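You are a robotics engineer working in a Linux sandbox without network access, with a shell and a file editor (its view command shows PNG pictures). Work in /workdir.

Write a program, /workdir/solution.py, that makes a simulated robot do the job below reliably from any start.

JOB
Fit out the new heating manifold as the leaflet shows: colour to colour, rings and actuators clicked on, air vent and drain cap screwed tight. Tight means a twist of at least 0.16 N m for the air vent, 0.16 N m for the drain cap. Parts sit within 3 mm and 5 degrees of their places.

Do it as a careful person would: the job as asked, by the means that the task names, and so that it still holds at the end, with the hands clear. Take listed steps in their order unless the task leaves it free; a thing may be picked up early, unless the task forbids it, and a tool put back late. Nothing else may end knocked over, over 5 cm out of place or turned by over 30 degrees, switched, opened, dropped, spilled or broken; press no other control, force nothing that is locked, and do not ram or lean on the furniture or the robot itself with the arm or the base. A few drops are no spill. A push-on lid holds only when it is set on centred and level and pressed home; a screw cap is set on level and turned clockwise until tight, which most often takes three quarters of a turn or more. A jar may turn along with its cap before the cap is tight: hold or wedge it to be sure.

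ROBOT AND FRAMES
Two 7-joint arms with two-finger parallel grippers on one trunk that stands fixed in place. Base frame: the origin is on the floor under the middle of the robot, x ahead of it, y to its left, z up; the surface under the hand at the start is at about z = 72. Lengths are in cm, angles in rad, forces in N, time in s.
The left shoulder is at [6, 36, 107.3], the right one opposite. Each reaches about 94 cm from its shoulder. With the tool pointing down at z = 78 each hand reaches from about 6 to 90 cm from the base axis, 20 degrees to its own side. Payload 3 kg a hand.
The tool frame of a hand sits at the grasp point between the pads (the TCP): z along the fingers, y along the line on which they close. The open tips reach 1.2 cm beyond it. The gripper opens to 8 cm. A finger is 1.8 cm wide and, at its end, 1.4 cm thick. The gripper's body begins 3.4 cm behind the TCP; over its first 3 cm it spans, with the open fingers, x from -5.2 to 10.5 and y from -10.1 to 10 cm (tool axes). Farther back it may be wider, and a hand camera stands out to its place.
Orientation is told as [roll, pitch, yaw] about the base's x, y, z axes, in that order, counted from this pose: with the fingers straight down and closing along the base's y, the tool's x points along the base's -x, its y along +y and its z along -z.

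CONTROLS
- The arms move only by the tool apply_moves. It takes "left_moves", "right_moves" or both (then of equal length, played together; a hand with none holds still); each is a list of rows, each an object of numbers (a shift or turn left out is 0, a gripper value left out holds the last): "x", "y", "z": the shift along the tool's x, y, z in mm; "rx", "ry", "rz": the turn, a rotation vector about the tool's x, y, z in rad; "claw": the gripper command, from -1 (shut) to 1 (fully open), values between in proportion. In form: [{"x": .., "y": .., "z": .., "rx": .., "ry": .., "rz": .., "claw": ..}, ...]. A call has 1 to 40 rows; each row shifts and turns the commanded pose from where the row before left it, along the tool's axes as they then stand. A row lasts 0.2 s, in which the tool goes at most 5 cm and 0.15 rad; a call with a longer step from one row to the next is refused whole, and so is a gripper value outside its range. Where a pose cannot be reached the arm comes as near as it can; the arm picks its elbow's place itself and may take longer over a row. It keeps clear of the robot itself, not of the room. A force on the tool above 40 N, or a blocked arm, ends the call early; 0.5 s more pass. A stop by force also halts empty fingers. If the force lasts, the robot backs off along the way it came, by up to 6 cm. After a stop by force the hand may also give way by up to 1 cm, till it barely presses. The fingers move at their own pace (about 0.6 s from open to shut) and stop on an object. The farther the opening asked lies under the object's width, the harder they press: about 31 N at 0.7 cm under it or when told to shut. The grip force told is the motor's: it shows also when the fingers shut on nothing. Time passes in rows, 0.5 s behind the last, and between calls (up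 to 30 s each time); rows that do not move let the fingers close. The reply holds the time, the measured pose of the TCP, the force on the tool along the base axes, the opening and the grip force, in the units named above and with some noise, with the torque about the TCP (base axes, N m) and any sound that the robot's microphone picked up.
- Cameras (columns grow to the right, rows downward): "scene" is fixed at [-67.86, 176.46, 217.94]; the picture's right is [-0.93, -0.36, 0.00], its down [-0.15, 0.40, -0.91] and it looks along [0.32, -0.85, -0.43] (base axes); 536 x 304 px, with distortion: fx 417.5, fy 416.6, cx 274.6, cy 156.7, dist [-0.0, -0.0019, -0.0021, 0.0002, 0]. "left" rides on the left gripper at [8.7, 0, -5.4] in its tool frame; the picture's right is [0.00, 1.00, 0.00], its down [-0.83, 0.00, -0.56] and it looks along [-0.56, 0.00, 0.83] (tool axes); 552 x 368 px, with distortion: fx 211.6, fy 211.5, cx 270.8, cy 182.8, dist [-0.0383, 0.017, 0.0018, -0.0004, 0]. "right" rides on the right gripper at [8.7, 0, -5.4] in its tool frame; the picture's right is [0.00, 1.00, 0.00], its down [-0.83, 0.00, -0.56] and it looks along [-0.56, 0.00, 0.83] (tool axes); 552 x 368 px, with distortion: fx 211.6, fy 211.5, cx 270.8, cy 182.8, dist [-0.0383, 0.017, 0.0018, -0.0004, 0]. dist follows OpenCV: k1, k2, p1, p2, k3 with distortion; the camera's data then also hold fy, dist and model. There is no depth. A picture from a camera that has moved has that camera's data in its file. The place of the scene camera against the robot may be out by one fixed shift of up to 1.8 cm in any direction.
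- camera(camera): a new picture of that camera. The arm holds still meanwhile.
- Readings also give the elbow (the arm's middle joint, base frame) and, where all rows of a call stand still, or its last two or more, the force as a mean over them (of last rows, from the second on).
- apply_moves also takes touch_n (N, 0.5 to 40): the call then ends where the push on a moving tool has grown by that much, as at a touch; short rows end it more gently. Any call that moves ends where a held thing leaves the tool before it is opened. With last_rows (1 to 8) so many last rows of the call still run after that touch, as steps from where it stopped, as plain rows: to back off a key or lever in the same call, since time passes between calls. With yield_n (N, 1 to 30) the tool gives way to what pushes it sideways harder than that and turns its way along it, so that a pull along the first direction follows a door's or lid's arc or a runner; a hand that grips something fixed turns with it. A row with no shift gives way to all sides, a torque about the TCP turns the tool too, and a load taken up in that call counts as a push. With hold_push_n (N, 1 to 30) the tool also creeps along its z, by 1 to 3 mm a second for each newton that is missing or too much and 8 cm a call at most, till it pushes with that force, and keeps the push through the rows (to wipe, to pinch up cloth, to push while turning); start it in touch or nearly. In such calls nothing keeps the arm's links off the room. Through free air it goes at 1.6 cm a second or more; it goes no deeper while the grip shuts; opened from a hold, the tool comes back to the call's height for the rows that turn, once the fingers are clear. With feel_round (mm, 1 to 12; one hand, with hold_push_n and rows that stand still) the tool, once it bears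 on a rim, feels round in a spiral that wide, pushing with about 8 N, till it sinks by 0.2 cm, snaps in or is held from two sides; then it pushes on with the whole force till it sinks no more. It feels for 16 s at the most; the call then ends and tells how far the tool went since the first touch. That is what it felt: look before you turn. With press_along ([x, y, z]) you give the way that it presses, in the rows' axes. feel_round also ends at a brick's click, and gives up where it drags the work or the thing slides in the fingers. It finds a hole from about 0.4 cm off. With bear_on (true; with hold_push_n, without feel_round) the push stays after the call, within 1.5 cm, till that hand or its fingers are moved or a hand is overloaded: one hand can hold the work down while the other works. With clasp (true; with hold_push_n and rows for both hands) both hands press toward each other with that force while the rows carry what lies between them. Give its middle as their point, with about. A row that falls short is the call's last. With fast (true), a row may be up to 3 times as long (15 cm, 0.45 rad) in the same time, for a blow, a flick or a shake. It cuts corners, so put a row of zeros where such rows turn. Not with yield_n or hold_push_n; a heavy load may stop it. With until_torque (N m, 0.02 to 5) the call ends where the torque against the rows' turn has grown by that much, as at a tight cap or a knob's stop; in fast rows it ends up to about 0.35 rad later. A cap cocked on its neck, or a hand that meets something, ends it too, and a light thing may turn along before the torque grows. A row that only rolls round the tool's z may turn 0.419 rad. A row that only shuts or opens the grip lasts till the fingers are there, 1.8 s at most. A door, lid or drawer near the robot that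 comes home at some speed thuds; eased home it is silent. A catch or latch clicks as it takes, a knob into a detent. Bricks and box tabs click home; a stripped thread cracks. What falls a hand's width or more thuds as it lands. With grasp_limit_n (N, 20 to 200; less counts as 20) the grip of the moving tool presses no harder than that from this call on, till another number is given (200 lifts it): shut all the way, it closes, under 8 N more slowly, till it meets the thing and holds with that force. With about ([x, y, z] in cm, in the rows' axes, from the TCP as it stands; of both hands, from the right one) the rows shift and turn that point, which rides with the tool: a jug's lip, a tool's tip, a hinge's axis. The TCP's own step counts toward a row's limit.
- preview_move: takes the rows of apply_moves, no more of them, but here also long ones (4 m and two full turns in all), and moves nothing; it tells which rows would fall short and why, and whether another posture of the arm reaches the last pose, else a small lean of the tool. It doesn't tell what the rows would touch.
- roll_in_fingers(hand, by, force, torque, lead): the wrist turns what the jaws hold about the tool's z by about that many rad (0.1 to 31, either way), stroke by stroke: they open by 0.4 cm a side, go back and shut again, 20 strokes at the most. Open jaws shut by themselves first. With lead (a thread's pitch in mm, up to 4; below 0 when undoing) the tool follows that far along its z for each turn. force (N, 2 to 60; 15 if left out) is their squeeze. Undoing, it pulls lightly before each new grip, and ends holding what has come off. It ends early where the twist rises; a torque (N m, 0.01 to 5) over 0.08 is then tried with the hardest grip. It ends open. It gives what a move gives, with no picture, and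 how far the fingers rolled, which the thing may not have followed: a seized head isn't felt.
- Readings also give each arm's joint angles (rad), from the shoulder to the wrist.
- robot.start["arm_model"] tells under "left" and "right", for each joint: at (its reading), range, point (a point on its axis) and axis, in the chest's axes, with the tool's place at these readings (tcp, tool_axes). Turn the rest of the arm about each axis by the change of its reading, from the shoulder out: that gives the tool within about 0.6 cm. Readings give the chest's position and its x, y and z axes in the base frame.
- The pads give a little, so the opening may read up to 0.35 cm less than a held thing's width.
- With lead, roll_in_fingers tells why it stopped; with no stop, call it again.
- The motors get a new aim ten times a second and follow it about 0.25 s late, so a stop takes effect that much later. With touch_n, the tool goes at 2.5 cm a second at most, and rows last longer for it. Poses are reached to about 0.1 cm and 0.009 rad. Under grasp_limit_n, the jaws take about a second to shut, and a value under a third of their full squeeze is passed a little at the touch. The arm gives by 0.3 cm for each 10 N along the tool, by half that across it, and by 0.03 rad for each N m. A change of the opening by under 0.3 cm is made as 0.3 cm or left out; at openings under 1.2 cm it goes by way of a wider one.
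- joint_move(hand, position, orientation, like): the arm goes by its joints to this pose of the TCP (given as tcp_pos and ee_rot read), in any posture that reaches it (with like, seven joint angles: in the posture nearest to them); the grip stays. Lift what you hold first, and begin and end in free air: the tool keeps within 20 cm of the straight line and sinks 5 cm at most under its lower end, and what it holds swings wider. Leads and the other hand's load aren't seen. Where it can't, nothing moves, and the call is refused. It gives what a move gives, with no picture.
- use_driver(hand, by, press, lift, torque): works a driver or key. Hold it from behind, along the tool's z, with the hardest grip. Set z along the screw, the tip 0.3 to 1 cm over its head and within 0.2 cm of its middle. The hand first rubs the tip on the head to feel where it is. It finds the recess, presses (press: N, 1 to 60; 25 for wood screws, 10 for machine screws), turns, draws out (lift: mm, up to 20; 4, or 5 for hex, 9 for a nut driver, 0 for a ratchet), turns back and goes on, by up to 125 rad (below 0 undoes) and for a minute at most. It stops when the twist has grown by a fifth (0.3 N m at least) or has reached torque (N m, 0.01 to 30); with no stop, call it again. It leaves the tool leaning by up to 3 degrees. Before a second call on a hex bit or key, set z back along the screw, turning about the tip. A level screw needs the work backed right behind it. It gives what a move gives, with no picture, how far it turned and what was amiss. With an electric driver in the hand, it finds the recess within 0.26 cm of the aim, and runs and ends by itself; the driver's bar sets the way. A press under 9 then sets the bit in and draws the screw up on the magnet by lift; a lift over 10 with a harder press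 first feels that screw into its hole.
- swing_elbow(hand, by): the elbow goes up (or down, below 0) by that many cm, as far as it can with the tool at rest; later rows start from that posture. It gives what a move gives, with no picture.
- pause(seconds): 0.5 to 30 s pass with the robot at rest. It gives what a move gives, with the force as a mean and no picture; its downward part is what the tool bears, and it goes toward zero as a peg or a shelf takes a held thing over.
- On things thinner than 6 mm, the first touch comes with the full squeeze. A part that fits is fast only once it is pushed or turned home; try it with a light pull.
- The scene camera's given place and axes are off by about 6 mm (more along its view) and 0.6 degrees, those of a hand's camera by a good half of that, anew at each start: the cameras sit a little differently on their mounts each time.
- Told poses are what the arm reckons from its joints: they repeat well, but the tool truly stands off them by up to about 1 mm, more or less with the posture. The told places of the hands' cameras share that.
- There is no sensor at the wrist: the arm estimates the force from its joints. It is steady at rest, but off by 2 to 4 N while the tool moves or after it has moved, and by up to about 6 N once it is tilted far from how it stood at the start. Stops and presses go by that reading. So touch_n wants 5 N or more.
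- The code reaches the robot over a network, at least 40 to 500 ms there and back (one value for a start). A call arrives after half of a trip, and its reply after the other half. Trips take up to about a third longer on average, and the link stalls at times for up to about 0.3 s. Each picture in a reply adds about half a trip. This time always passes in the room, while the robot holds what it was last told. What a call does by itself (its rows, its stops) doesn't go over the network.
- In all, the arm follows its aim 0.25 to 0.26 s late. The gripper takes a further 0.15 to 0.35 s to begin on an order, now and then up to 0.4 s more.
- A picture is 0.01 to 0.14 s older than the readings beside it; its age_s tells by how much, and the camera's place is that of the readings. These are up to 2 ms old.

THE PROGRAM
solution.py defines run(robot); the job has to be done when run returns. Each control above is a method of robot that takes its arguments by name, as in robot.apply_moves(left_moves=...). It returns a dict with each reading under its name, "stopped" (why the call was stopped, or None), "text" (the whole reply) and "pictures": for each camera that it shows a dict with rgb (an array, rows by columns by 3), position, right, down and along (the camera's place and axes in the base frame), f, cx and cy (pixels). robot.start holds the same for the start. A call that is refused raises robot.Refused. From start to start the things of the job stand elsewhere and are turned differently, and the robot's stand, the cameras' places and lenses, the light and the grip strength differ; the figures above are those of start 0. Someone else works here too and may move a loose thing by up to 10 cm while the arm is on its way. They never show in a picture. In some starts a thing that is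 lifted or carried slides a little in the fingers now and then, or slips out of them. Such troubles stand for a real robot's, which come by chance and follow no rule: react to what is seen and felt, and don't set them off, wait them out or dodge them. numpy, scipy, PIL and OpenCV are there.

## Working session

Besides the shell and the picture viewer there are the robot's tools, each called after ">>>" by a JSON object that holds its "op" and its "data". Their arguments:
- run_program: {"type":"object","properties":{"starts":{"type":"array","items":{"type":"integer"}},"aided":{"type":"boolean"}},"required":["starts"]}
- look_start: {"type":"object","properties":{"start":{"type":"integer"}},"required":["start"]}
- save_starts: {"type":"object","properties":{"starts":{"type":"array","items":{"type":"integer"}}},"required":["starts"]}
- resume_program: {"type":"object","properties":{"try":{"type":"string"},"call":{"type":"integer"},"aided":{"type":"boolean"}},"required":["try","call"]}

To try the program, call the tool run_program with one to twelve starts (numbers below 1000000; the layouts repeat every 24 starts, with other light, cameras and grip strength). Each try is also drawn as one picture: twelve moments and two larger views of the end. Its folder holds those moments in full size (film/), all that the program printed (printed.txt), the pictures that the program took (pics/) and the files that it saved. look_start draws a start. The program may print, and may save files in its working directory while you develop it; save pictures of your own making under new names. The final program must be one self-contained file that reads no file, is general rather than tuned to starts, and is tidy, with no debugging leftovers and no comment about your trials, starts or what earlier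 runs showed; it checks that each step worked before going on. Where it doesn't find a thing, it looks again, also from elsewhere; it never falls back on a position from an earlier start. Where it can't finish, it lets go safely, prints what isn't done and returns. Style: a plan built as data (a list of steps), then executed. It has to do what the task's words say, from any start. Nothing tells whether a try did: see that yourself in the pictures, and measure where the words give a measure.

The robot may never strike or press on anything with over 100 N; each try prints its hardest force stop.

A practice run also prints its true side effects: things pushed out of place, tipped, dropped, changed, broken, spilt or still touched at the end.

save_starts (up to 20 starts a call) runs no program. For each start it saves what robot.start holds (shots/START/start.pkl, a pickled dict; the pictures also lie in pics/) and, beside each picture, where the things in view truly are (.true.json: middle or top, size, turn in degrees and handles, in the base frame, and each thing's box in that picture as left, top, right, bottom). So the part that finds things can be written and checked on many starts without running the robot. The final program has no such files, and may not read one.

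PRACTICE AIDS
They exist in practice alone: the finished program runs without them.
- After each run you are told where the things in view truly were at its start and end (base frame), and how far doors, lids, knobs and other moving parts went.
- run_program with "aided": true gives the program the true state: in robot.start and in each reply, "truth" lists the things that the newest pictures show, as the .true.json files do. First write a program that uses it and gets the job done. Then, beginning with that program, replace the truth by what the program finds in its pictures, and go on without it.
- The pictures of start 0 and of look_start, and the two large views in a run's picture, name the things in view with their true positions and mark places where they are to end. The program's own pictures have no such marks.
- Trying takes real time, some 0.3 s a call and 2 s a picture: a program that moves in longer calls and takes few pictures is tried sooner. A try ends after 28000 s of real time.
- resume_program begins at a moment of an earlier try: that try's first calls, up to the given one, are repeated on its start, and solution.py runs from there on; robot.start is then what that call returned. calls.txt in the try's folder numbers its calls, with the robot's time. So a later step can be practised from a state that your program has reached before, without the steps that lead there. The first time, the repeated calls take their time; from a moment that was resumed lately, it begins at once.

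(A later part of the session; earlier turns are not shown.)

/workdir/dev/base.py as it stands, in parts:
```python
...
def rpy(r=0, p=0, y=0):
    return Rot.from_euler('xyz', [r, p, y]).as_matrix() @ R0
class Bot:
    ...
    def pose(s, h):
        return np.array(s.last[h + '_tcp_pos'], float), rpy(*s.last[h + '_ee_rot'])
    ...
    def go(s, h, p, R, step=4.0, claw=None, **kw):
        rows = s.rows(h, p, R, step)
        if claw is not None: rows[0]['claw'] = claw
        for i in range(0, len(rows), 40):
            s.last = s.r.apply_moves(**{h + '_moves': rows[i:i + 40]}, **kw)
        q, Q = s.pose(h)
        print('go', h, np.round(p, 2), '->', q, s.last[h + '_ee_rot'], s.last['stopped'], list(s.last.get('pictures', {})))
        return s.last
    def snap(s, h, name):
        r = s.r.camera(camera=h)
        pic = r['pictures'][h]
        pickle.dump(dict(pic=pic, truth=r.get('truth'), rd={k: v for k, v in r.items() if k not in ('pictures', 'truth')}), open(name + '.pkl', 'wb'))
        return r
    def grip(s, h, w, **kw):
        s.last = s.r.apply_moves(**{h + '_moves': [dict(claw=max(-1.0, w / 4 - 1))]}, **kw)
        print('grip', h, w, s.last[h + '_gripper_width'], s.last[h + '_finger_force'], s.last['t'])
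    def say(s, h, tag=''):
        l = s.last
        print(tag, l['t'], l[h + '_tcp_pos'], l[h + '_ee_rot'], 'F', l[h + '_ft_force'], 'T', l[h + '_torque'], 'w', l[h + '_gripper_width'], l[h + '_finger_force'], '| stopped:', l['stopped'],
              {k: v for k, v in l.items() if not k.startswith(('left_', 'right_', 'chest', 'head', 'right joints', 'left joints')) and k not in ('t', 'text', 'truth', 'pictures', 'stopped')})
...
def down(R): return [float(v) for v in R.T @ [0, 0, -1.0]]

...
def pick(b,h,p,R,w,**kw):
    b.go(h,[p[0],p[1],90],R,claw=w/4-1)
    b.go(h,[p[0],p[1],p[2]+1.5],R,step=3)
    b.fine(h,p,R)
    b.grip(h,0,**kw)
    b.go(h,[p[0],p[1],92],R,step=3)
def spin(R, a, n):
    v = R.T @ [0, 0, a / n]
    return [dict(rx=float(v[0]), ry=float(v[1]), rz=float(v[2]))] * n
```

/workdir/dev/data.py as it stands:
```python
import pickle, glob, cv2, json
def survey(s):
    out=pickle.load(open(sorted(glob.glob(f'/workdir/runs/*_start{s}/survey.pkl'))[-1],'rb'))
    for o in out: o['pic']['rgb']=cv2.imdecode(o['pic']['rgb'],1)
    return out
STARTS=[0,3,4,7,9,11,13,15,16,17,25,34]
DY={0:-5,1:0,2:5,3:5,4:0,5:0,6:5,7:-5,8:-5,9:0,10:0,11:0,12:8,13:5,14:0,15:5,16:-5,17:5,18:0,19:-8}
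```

View /workdir/tmp/a.png

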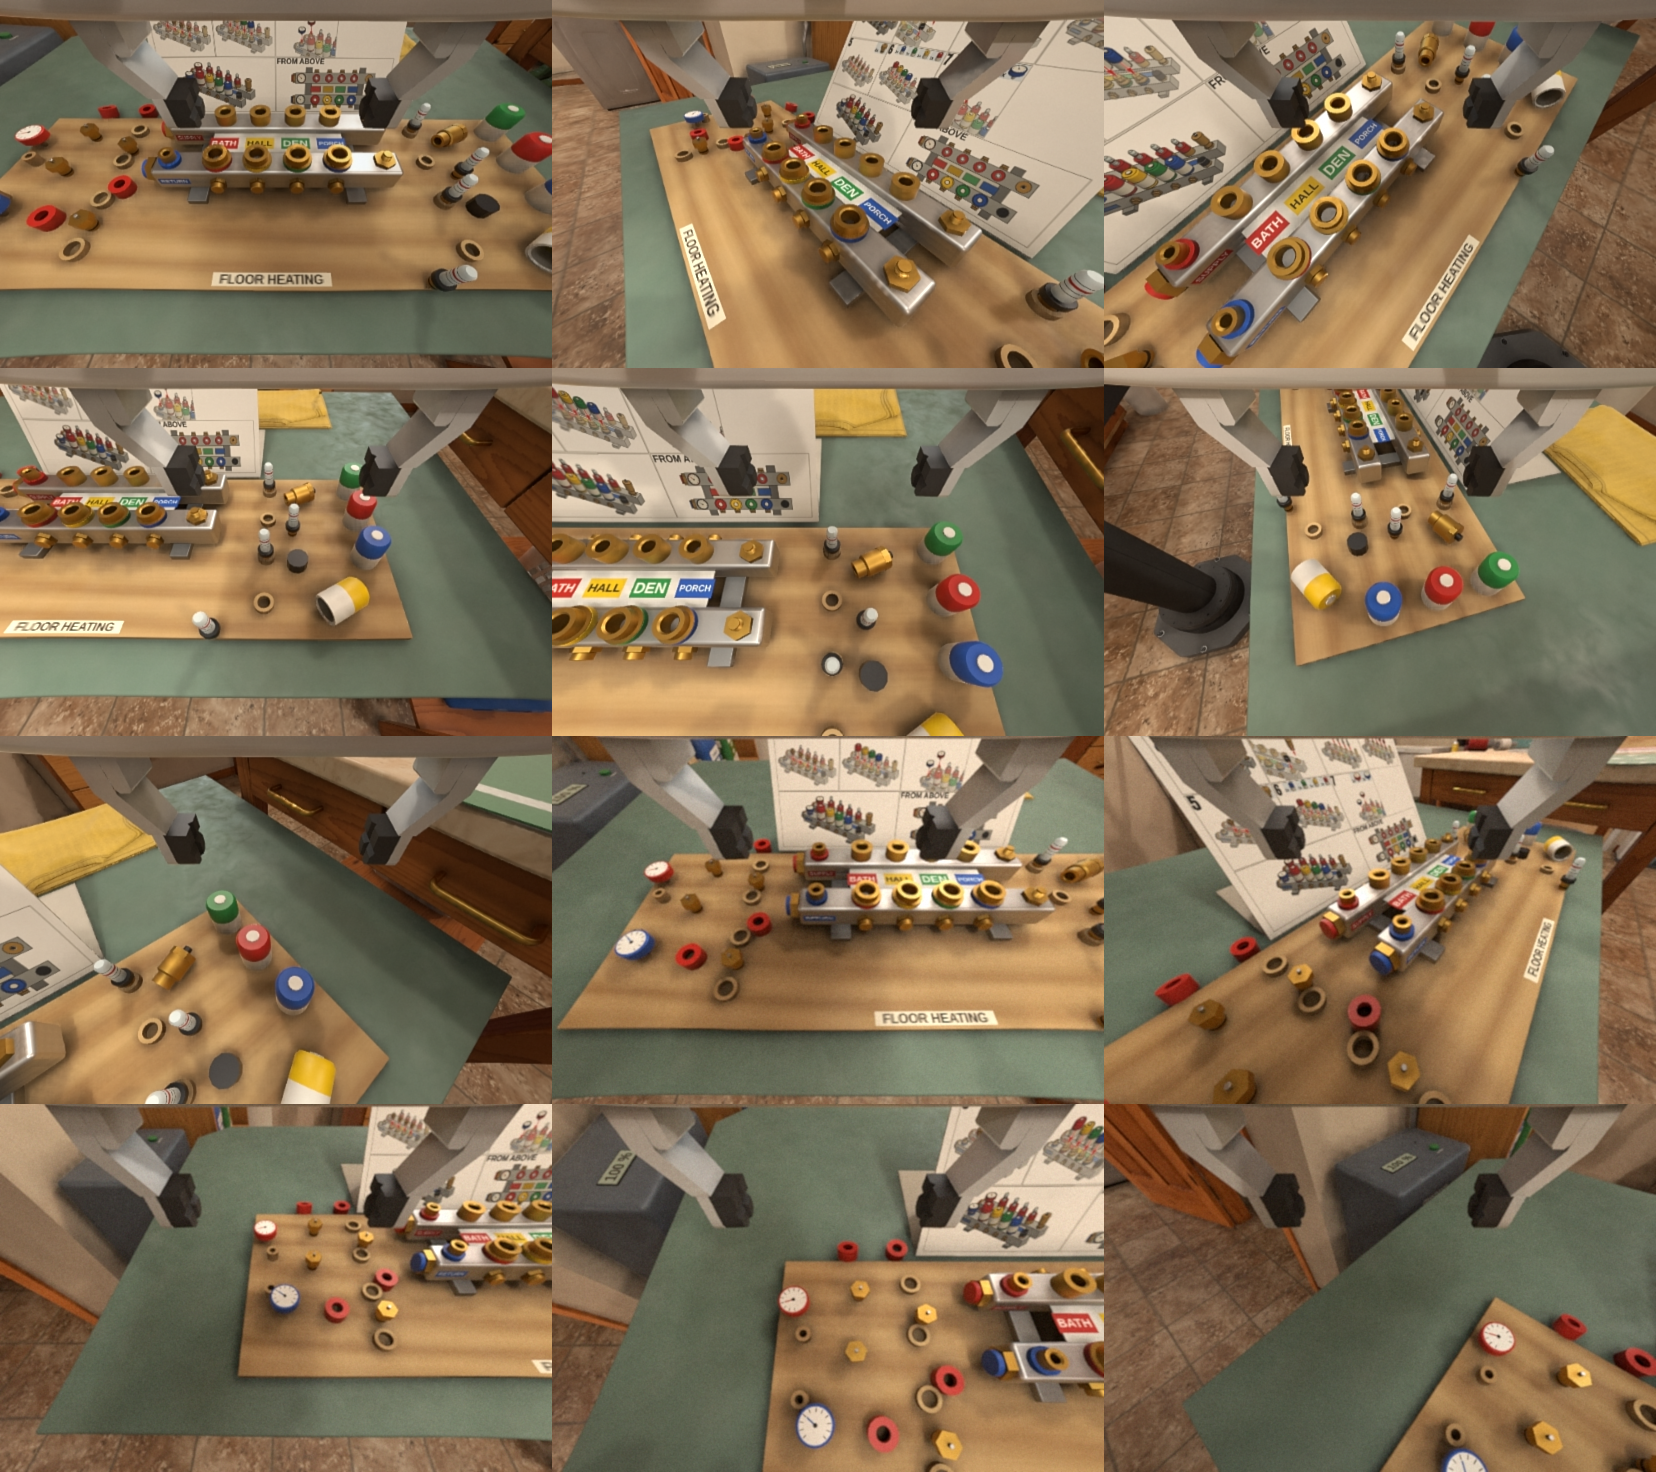

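```bash
cd /workdir && ls runs | tr '\n' ' '; python3 - <<'E'
import sys; sys.path.insert(0,'/workdir/dev')
from data import *
for s in (25,4):
    S=survey(s); T={}
    for o in S:
        for t in o['truth']: T[(t['name'],round(t['centre'][0]),round(t['centre'][1]))]=t
    print(s)
    for k in sorted(T): t=T[k]; print('  ',t['name'],t['centre'],t['yaw'],t['tilt'],t['foot_top_z'], {a:b for a,b in t.items() if a not in ('name','centre','yaw','tilt','foot_top_z','size')})
E
ls runs/007_start1 | head -50; cat runs/007_start1/printed.txt | cut -c1-260 | head -90
```

```text
002_start1 003_start1 004_start1 005_start1 006_start5 007_start1 008_start2 009_start2 010_start2 011_start0 011_start11 011_start13 011_start15 011_start16 011_start17 011_start25 011_start3 011_start34 011_start4 011_start7 011_start9 25
   blue actuator [71.0, -35.5, 74.8] 81.0 90 [72.9, 76.7] {}
   blue thermometer [61.9, 18.8, 74.3] -89.0 0 [72.9, 75.7] {}
   flow meter [65.4, -32.8, 75.7] 108.0 0 [72.9, 78.6] {}
   flow meter [71.4, -23.0, 75.7] -90.0 0 [72.9, 78.6] {}
   flow meter [76.3, -25.5, 75.7] 64.0 0 [72.9, 78.6] {}
   flow meter [85.0, -23.0, 75.7] -90.0 0 [72.9, 78.6] {}
   green actuator [85.0, -36.6, 75.5] -90.0 0 [72.9, 78.1] {}
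   locking ring [62.4, 31.2, 73.7] 44.0 0 [72.9, 74.5] {}
   locking ring [79.9, 31.1, 73.7] 14.0 0 [72.9, 74.5] {}
   locking ring [90.2, 25.1, 73.3] -119.0 22 [71.8, 74.8] {}
   locking ring [91.5, 30.9, 72.8] -19.0 0 [72.0, 73.6] {}
   red actuator [78.2, -36.6, 75.5] -90.0 0 [72.9, 78.1] {}
   red thermometer [78.5, 38.5, 74.3] -24.0 0 [72.9, 75.7] {}
   valve insert [66.6, 23.8, 74.4] -99.0 0 [72.9, 76.0] {}
   valve insert [71.3, 26.8, 74.4] 147.0 0 [72.9, 76.0] {}
   valve insert [79.1, 26.4, 74.4] -4.0 0 [72.9, 76.0] {}
   valve insert [83.1, 24.1, 74.4] 56.0 0 [72.9, 76.0] {}
   yellow actuator [64.0, -8.7, 74.8] 101.0 90 [72.9, 76.7] {}
4
   blue actuator [77.3, -32.5, 74.8] -72.0 90 [72.9, 76.7] {}
   blue thermometer [66.1, 38.5, 74.3] -139.0 0 [72.9, 75.7] {}
   flow meter [68.3, -8.7, 75.7] -13.0 0 [72.9, 78.6] {}
   flow meter [71.2, -31.9, 75.7] 68.0 0 [72.9, 78.6] {}
   flow meter [71.9, -28.0, 75.7] 176.0 0 [72.9, 78.6] {}
   flow meter [85.0, -23.0, 75.7] -90.0 0 [72.9, 78.6] {}
   green actuator [85.0, -36.6, 75.5] -90.0 0 [72.9, 78.1] {}
   locking ring [63.8, 31.1, 73.7] 35.0 0 [72.9, 74.5] {}
   locking ring [71.4, 29.8, 73.7] -90.0 0 [72.9, 74.5] {}
   locking ring [78.2, 29.8, 73.7] -90.0 0 [72.9, 74.5] {}
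   red actuator [77.7, -39.6, 74.8] 12.0 90 [72.9, 76.7] {}
   red thermometer [83.5, 47.0, 73.4] 150.0 0 [72.0, 74.8] {}
   valve insert [66.7, 23.3, 74.4] -15.0 0 [72.9, 76.0] {}
   valve insert [71.4, 23.0, 74.4] -90.0 0 [72.9, 76.0] {}
   valve insert [76.3, 23.9, 74.4] -45.0 0 [72.9, 76.0] {}
   valve insert [90.6, 26.5, 73.0] 96.0 80 [71.2, 74.8] {}
   yellow actuator [65.4, -18.4, 74.8] 11.0 90 [72.9, 76.7] {}
act0.pkl
act1.pkl
calls.txt
cap0.pkl
cap1.pkl
cap2.pkl
film
film.png
fm0.pkl
fm1.pkl
fm2.pkl
fm3.pkl
ins0.pkl
ins1.pkl
pics
printed.txt
ring0.pkl
ring1.pkl
solution.py
th0.pkl
th1.pkl
fine 2 [ 0.07 -0.08 -0.04] [ 0.003 -0.001  0.   ]
grip right 0 2.64 42.1 9.4
gripped 9.4 [67.46, -23.28, 74.86] [0.002, -0.002, 0.3] F [0.2, -1.3, 0.3] T [0.04, 0.14, 0.03] w 2.64 42.1 | stopped: None {}
fine 2 [-0.02  0.01  0.01] [-0.003 -0.004 -0.002]
go [ 74.8 -13.5  79.5] 18.9 [74.78, -13.48, 80.74] [0.005, -0.005, 0.298] F [-1.3, -0.5, 0.2] T [0.14, -0.17, 0.14] w 2.64 42.1 | stopped: stopped in row 11 (right hand): the force on the tool changed by as much as was asked; the commanded pose now lies on the
t: 18.9
left_tcp_pos: [45.03, 44.98, 105.02]
left_ee_rot: [0.002, 0.0, -0.002]
left_ft_force: [0.5, 1.5, 0.3]
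left_torque: [-0.01, -0.11, -0.08]
left_gripper_width: 8.01
left_finger_force: 0.0
left_joint angles: [-0.045, -0.433, -0.173, 2.566, -0.087, 1.005, -0.159]
left_elbow: [0.1, 37.19, 139.39]
right_tcp_pos: [74.78, -13.48, 80.74]
right_ee_rot: [0.005, -0.005, 0.298]
right_ft_force: [-1.3, -0.5, 0.2]
right_torque: [0.14, -0.17, 0.14]
right_gripper_width: 2.64
right_finger_force: 42.1
right_joint angles: [0.248, 0.878, 0.086, 1.435, -0.082, 0.827, 0.059]
right_elbow: [34.51, -28.1, 121.21]
right joints allow a turn about the tool's z of: [2.443, -4.014]
chest position: [-0.0, -0.01, 107.3]
chest axes: [[1.0, 0.0, 0.0], [0.0, 1.0, 0.0], [0.0, 0.0, 1.0]]
head pan, tilt: [-0.054, 0.782]
stopped in row 11 (right hand): the force on the tool changed by as much as was asked; the commanded pose now lies on the row's line, as far along as the tool got
push 21.1 [74.9, -13.46, 80.75] [0.005, -0.004, 0.298] F [-2.8, -0.1, 8.6] T [0.09, -0.13, 0.14] w 2.64 41.9 | stopped: None {}
turn 23.6 [74.96, -13.57, 80.74] [0.006, -0.002, -0.822] F [1.6, -2.3, 6.3] T [0.09, -0.02, 0.11] w 2.64 42.3 | stopped: None {}
grip right 4 3.96 0.2 25.3
go [ 74.94 -13.53  80.74] 27.7 [74.82, -13.53, 80.32] [0.005, 0.004, 0.311] F [0.6, -0.8, 0.6] T [0.22, 0.18, -0.08] w 3.96 0.3 | stopped: None {}
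grip right 0 0.0 32.2 29.0
turn 32.5 [74.94, -13.54, 80.02] [0.004, 0.005, -0.821] F [3.7, -1.7, 5.8] T [0.01, -0.18, 0.08] w 0.0 32.2 | stopped: None {}
grip right 4 4.0 0.0 34.2
go [ 74.92 -13.53  80.01] 36.6 [74.77, -13.47, 79.61] [0.0, 0.007, 0.316] F [0.2, -0.9, 1.0] T [0.06, -0.08, 0.08] w 4.0 0.0 | stopped: None {}
grip right 0 1.1 41.9 38.1
turn 39.2 [74.97, -13.88, 79.58] [-0.005, 0.005, 0.175] F [-0.5, -1.7, 1.7] T [0.09, -0.11, 0.18] w 1.12 42.3 | stopped: stopped in row 3 (right hand): the torque grew by the amount asked; the commanded pose is now the measured one {'stopped in row 3 (right ha
roll 86.7 [74.64, -13.99, 79.53] [-0.005, 0.005, 0.342] F [-0.3, -0.8, 1.1] T [0.02, -0.13, 0.08] w 1.91 0.1 | stopped: None {'fingers rolled': 6.004, 'strokes': 7}
grip right 4 4.0 0.2 87.7
fine 0 [ 0.   -0.01 -0.03] [ 0.001  0.002 -0.   ]
grip right 0 1.19 42.2 94.8
gripped 94.8 [65.39, -32.81, 77.85] [0.002, -0.299, 0.349] F [-0.2, -1.1, 1.1] T [0.12, -0.07, 0.25] w 1.19 42.2 | stopped: None {}
fine 2 [ 0.01  0.04 -0.04] [-0.002  0.001  0.007]
go [82.8 -7.5 82. ] 104.8 [82.86, -7.47, 83.84] [-0.002, -0.3, 0.358] F [-0.4, 0.4, -0.2] T [-0.01, -0.16, 0.06] w 1.19 42.2 | stopped: stopped in row 9 (right hand): the force on the tool changed by as much as was asked; the commanded pose now lies on the row
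push 110.8 [82.74, -7.94, 82.28] [0.0, -0.304, 0.349] F [-0.4, -0.4, 0.1] T [0.06, -0.12, 0.23] w 1.19 41.2 | stopped: stopped in row 8 (right hand): it sank and bears again, or is held from two sides; the commanded pose is now the measured one {'the right too
push 113.0 [82.75, -7.93, 82.27] [-0.002, -0.309, 0.351] F [-10.0, -4.3, 19.1] T [0.01, 0.06, 0.26] w 1.19 42.1 | stopped: None {}
grip right 3 2.99 0.1 114.9
go [82.8 -7.5 88. ] 116.1 [82.83, -7.43, 86.69] [0.007, -0.293, 0.347] F [-0.9, 0.2, 0.7] T [0.17, -0.05, 0.0] w 2.99 0.0 | stopped: None {}
fine 2 [-0.05  0.08 -0.06] [-0.004  0.001  0.002]
grip right 0 1.21 41.6 123.4
gripped 123.4 [76.23, -25.47, 77.94] [-0.003, -0.297, 0.344] F [0.0, 1.3, 0.5] T [-0.1, -0.1, -0.03] w 1.21 41.6 | stopped: None {}
fine 2 [-0.01  0.03  0.04] [-0.003 -0.004 -0.002]
go [82.8  2.5 82. ] 134.3 [82.82, 2.54, 83.83] [-0.005, -0.302, 0.499] F [0.4, -0.2, 0.8] T [0.09, -0.06, 0.19] w 1.19 42.2 | stopped: stopped in row 10 (right hand): the force on the tool changed by as much as was asked; the commanded pose now lies on the row
push 141.2 [82.71, 2.07, 82.27] [-0.005, -0.3, 0.497] F [-0.8, -0.3, 1.4] T [-0.06, -0.13, 0.14] w 1.19 41.6 | stopped: stopped in row 8 (right hand): it sank and bears again, or is held from two sides; the commanded pose is now the measured one {'the right to
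push 143.4 [82.89, 2.12, 82.3] [-0.007, -0.311, 0.498] F [-7.7, -3.7, 19.3] T [-0.14, -0.11, 0.09] w 1.19 42.3 | stopped: None {}
grip right 3 2.99 0.1 145.3
go [82.8  2.5 90. ] 146.3 [82.62, 2.41, 88.45] [-0.002, -0.3, 0.496] F [-1.1, -0.6, 0.0] T [0.13, -0.13, 0.03] w 2.99 0.1 | stopped: None {}
go [ 45 -45 105] 151.3 [45.32, -45.04, 105.31] [0.0, 0.007, 0.005] F [0.9, -1.5, 1.2] T [0.21, 0.1, -0.08] w 2.99 0.0 | stopped: None {}
fine 2 [0.02 0.   0.  ] [0.    0.005 0.001]
grip left 0 2.79 42.4 159.5
gripped 159.5 [62.36, 31.19, 74.5] [-0.002, -0.295, -0.405] F [1.1, -0.8, -0.7] T [0.05, 0.2, -0.15] w 2.79 42.4 | stopped: None {}
fine 0 [ 0.01  0.02 -0.02] [-0.005  0.004 -0.   ]
go [82.8  2.5 80. ] 169.0 [82.79, 2.47, 83.79] [0.002, -0.295, -0.401] F [1.9, -0.8, -0.7] T [0.15, 0.2, 0.16] w 2.82 42.3 | stopped: stopped in row 13 (left hand): the force on the tool changed by as much as was asked; the commanded pose now lies on the row's
push 186.9 [82.67, 1.96, 80.63] [-0.009, -0.291, -0.402] F [0.3, -0.2, 0.0] T [0.01, 0.11, 0.09] w 2.82 41.6 | stopped: stopped in row 8 (left hand): it sank and bears again, or is held from two sides; the commanded pose is now the measured one {'the left tool
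push 189.2 [82.65, 1.94, 80.49] [-0.005, -0.298, -0.403] F [-9.2, 4.2, 14.1] T [0.14, 0.06, 0.07] w 2.79 42.1 | stopped: None {'heard': 'snap'}
push 191.4 [82.68, 1.93, 80.48] [-0.007, -0.302, -0.403] F [-17.2, 8.2, 27.4] T [0.14, 0.22, 0.07] w 2.79 42.4 | stopped: None {}
grip left 4.5 4.49 0.2 193.5
go [82.8  2.5 90. ] 194.8 [82.9, 2.55, 88.18] [-0.003, -0.286, -0.396] F [2.3, 0.5, -1.3] T [-0.01, 0.35, 0.12] w 4.49 0.0 | stopped: None {}
fine 2 [-0.04  0.01 -0.07] [ 0.005  0.004 -0.007]
grip left 0 1.96 41.9 202.8
gripped 202.8 [71.26, 26.81, 75.84] [0.005, 0.003, -0.005] F [1.4, 0.4, -0.3] T [0.07, 0.15, 0.14] w 1.96 41.9 | stopped: None {}
fine 2 [-0.03 -0.03  0.11] [ 0.002 -0.007 -0.002]
go [74.8  2.5 79. ] 213.0 [74.8, 2.46, 81.85] [-0.007, -0.005, -0.002] F [0.8, 0.7, 0.4] T [0.14, 0.06, 0.2] w 1.96 41.8 | stopped: stopped in row 9 (left hand): the force on the tool changed by as much as was asked; the commanded pose now lies on the row's li
push 218.4 [74.72, 1.97, 81.1] [-0.009, -0.005, 0.0] F [0.8, -0.3, 0.3] T [0.01, 0.05, 0.35] w 1.96 42.2 | stopped: stopped in row 8 (left hand): it sank and bears again, or is held from two sides; the commanded pose is now the measured one {'the left tool wen
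push 220.6 [74.76, 1.93, 80.61] [-0.011, -0.007, -0.002] F [-6.3, 1.8, 19.0] T [0.09, 0.19, 0.22] w 1.96 42.2 | stopped: None {}
grip left 4 4.05 0.0 222.7
go [74.8  2.5 90. ] 223.9 [74.75, 2.56, 88.89] [0.0, 0.002, -0.002] F [2.3, -1.3, -0.8] T [0.18, 0.19, 0.2] w 4.05 0.0 | stopped: None {}
fine 2 [0.03 0.04 0.04] [-0.002 -0.005 -0.002]
grip left 0 3.48 42.8 233.7
gripped 233.7 [61.91, 18.84, 75.73] [-0.002, -0.003, -0.002] F [0.8, -0.1, 0.5] T [0.24, 0.11, 0.1] w 3.48 42.8 | stopped: None {}
fine 2 [-0.06  0.03 -0.03] [ 0.003 -0.002  0.005]
go [74.8 13.5 79. ] 243.3 [74.81, 13.56, 81.73] [0.004, 0.002, 0.0] F [0.1, 0.3, 0.1] T [0.09, 0.17, 0.12] w 3.48 42.5 | stopped: stopped in row 9 (left hand): the force on the tool changed by as much as was asked; the commanded pose now lies on the row's line
push 250.3 [74.85, 12.96, 80.2] [-0.014, -0.005, 0.0] F [0.6, -2.0, 2.6] T [0.36, 0.3, 0.26] w 3.48 41.6 | stopped: stopped in row 8 (left hand): it sank and bears again, or is held from two sides; the commanded pose is now the measured one {'the left tool wen
push 252.6 [74.88, 12.93, 80.19] [-0.007, -0.01, 0.002] F [-8.0, 1.0, 19.8] T [0.48, 0.43, 0.28] w 3.48 41.9 | stopped: None {}
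grip left 5.5 5.48 0.1 254.7
go [74.8 13.5 90. ] 256.0 [74.82, 13.54, 88.98] [-0.005, 0.002, 0.002] F [1.5, -1.1, -0.3] T [0.24, 0.28, 0.04] w 5.48 0.1 | stopped: None {}
fine 2 [ 0.01 -0.05  0.04] [ 0.004  0.002 -0.005]
grip right 0 3.7 42.4 269.0
gripped 269.0 [78.21, -36.64, 77.62] [0.0, -0.004, 1.567] F [-0.2, 0.0, 0.0] T [-0.14, -0.15, 0.06] w 3.7 42.4 | stopped: None {}
fine 0 [-0.02 -0.03 -0.01] [0.002 0.003 0.001]
```

```bash
cd /workdir && cat dev/base.py > solution.py && cat >> solution.py <<'E'

def trace(b,h,n,step=0.1,tag='tr',fmax=32):
    for i in range(n):
        p,R=b.pose(h); v=R.T@[0,0,-step*10]
        b.last=b.r.apply_moves(**{h+'_moves':[dict(x=float(v[0]),y=float(v[1]),z=float(v[2])),{},{},{}]}); l=b.last
        print(tag,l[h+'_tcp_pos'],l[h+'_ft_force'],l[h+'_gripper_width'],l.get('heard',''),(l['stopped'] or '')[:40])
        if l[h+'_ft_force'][2]>fmax or l['stopped']: break
def run(robot):
    b = Bot(robot)
    b.go('left',[45,45,105],rpy())
    h='right'; R=rpy(0,0,1.2)
    pick(b,h,[67.46,-23.28,74.5],rpy(0,0,0.3),4.2,grasp_limit_n=25)
    b.go(h,[74.8,-14,84],R); b.fine(h,[74.8,-14,81.2],R); b.snap(h,'cap0')
    trace(b,h,16,tag='cap',fmax=6)
    for k in range(9):
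        p,Rn=b.pose(h)
        b.do(h,spin(Rn,-2.4,18)+[{},{},{}],'turn%d'%k,hold_push_n=3,press_along=down(Rn))
        z=b.pose(h)[0][2]
        b.grip(h,3.8); b.go(h,[74.8,-14,z],R); b.fine(h,[74.8,-14,z],R); b.grip(h,0)
    b.grip(h,4.2); b.go(h,[74.8,-14,86],R); b.snap(h,'cap1')
    b.go('right',[45,-45,105],rpy(),grasp_limit_n=200)
    h='left'
    for src,y in (([71.3,26.8,75.7],7.0),([66.6,23.8,75.7],-3.0)):
        R=rpy(0,0,0)
        pick(b,h,src,R,4); b.say(h,'held')
        b.go(h,[74.8,y,86],R); b.fine(h,[74.8,y,82.1],R)
        b.go(h,[74.8,y,81.2],R,step=.2)
        trace(b,h,26,tag='ins')
        b.grip(h,4); b.go(h,[74.8,y,88],R); b.snap(h,'ins%d'%y)
    b.go('left',[45,45,105],rpy())
    h='right'
    for src,y in (([78.2,-36.6,77.6],7.0),([85,-36.6,77.6],-3.0)):
        R=rpy(0,0,1.57) if y>0 else rpy(0,-0.2,0)@Rot.from_rotvec([0,0,-1.57]).as_matrix()
        pick(b,h,src,R,5.5); b.say(h,'held')
        b.go(h,[74.8,y,90],R); b.fine(h,[74.8,y,85.2],R); b.snap(h,'act%d'%y)
        b.go(h,[74.8,y,83.9],R,step=.2)
        trace(b,h,26,tag='act')
        b.grip(h,5.5); b.go(h,[74.8,y,90],R); b.snap(h,'actdone%d'%y)
E
```

```text
(no output)
```

>>> {"op": "run_program", "data": {"starts": [25], "aided": true}}

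```text
start 25: the program ran to its end; ended at 432 s after 258 calls; force stops 0; side effects: none; picture: runs/012_start25/film.png
truly, at the start (base frame, cm): valve insert middle [66.6, 23.8, 74.4], turned -99.0 degrees; flow meter middle [65.4, -32.8, 75.7], turned 108.0 degrees; valve insert middle [71.3, 26.8, 74.4], turned 147.0 degrees; flow meter middle [71.4, -23.0, 75.7], turned -90.0 degrees; valve insert middle [79.1, 26.4, 74.4], turned -4.0 degrees; flow meter middle [76.3, -25.5, 75.7], turned 64.0 degrees; valve insert middle [83.1, 24.1, 74.4], turned 56.0 degrees; flow meter middle [85.0, -23.0, 75.7], turned -90.0 degrees; blue thermometer middle [61.9, 18.8, 74.3], turned -89.0 degrees; red thermometer middle [78.5, 38.5, 74.3], turned -24.0 degrees; red actuator middle [78.2, -36.6, 75.5], turned -90.0 degrees; locking ring middle [62.4, 31.2, 73.7], turned 44.0 degrees; yellow actuator middle [64.0, -8.7, 74.8], turned 101.0 degrees; locking ring middle [90.2, 25.1, 73.3], turned -119.0 degrees; green actuator middle [85.0, -36.6, 75.5], turned -90.0 degrees; locking ring middle [79.9, 31.1, 73.7], turned 14.0 degrees
truly, at the end (base frame, cm): valve insert middle [75.0, -3.1, 78.9], turned -89.0 degrees; flow meter middle [65.5, -32.8, 75.7], turned 108.0 degrees; valve insert middle [75.0, 6.9, 78.9], turned 150.0 degrees; flow meter middle [71.5, -23.0, 75.7], turned -90.0 degrees; valve insert middle [79.2, 26.4, 74.4], turned -4.0 degrees; flow meter middle [76.4, -25.5, 75.7], turned 64.0 degrees; valve insert middle [83.2, 24.1, 74.4], turned 56.0 degrees; flow meter middle [85.1, -23.0, 75.7], turned -90.0 degrees; blue thermometer middle [62.0, 18.8, 74.3], turned -89.0 degrees; red thermometer middle [78.6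, 38.5, 74.3], turned -24.0 degrees; red actuator middle [75.0, 6.9, 80.7], turned -85.0 degrees; locking ring middle [62.5, 31.2, 73.7], turned 44.0 degrees; yellow actuator middle [63.7, -8.6, 74.8], turned 162.0 degrees; locking ring middle [90.3, 25.0, 73.3], turned -120.0 degrees; green actuator middle [75.0, -3.0, 80.6], turned -90.0 degrees; locking ring middle [80.0, 31.1, 73.7], turned 14.0 degrees
, 83.61] [-1.5, -1.5, 14.3] 3.71  
act [74.55, 6.74, 83.61] [-1.1, -1.0, 14.1] 3.71  
act [74.57, 6.77, 83.59] [-2.1, -2.1, 16.1] 3.71  
act [74.58, 6.77, 83.59] [-2.8, -2.0, 17.2] 3.71  
act [74.59, 6.78, 83.59] [-3.8, -2.1, 18.5] 3.71  
act [74.59, 6.78, 83.59] [-2.5, -2.5, 20.0] 3.71  
grip5.5 368.2 [74.56, 6.82, 83.59] [-0.014, -0.005, 1.565] F [2.2, 1.0, 0.0] T [-0.31, 0.09, -0.08] w 5.5  
go [74.8  7.  90. ] 369.1 [74.41, 6.76, 84.2] [-0.002, 0.002, 1.571] F [-0.1, 1.4, -0.7] T [0.06, -0.17, 0.03] w 5.5  {'right hand out of reach, approached as far as the arm can': 'row 1 (row 1: the arm is stretched; short by 1.3 cm and 0.0 rad)'}
fine 2 [-0.07  0.02  0.02] [ 0.002 -0.    -0.003]
grip0 379.4 [84.94, -36.62, 77.63] [-0.201, -0.002, 1.573] F [1.3, 0.0, -2.1] T [0.0, 0.11, -0.16] w 3.82  
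held 381.3 [85.04, -36.6, 92.03] [-0.202, -0.004, 1.573] F [-0.4, 1.5, -2.2] T [-0.18, -0.13, -0.22] w 3.82  
fine 1 [-0.01  0.01  0.  ] [ 0.005 -0.    -0.003]
act [74.82, -2.99, 83.8] [0.0, 0.7, -0.4] 3.82  
act [74.83, -3.0, 83.67] [-0.1, 0.1, 0.2] 3.82  
act [74.83, -3.03, 83.55] [-0.3, 0.7, -0.9] 3.82  
act [74.78, -2.98, 83.48] [0.1, 0.8, -0.6] 3.82  
act [74.77, -2.98, 83.37] [0.6, -0.6, -0.7] 3.82  
act [74.8, -3.0, 83.24] [0.8, 1.5, -0.6] 3.82  
act [74.8, -3.0, 83.21] [0.8, 1.5, -0.5] 3.82  
act [74.8, -3.0, 83.07] [1.0, 2.5, -1.3] 3.82  
act [74.77, -2.99, 82.97] [0.0, 1.2, -0.8] 3.82  
act [74.77, -3.0, 82.86] [0.5, 1.8, 0.3] 3.82  
act [74.76, -3.0, 82.86] [0.9, 1.7, 2.6] 3.82  
act [74.76, -2.99, 82.85] [0.5, 1.5, 4.2] 3.82  
act [74.76, -2.98, 82.85] [-0.1, 1.2, 5.7] 3.82  
act [74.77, -2.98, 82.85] [-0.7, 0.8, 7.4] 3.82  
act [74.77, -2.97, 82.84] [-1.3, 0.3, 9.0] 3.82  
act [74.78, -2.96, 82.84] [-2.0, -0.1, 10.6] 3.82  
act [74.78, -2.95, 82.84] [-2.6, -0.5, 12.2] 3.82  
act [74.79, -2.93, 82.83] [-3.4, -0.7, 13.7] 3.82  
act [74.79, -2.94, 82.82] [-3.8, 0.1, 15.1] 3.82  
act [74.79, -2.89, 82.81] [-4.4, -0.8, 16.7] 3.82  
act [74.8, -2.89, 82.8] [-4.3, -0.1, 16.7] 3.82  
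act [74.76, -3.0, 82.75] [-5.8, -2.1, 18.2] 3.82 snap 
act [74.77, -3.0, 82.75] [-5.6, -2.6, 20.6] 3.82  
act [74.77, -3.0, 82.75] [-6.4, -2.9, 22.3] 3.82  
act [74.78, -2.99, 82.75] [-7.0, -3.3, 23.8] 3.82  
act [74.78, -2.99, 82.75] [-7.7, -3.9, 25.4] 3.82  
grip5.5 430.0 [74.77, -3.0, 82.74] [-0.195, 0.0, 1.574] F [1.1, 1.5, 0.1] T [-0.29, 0.06, -0.14] w 5.54  
go [74.8 -3.  90. ] 431.3 [74.77, -2.97, 88.55] [-0.204, 0.0, 1.574] F [0.4, -0.2, -0.9] T [-0.12, 0.08, -0.15] w 5.54
```

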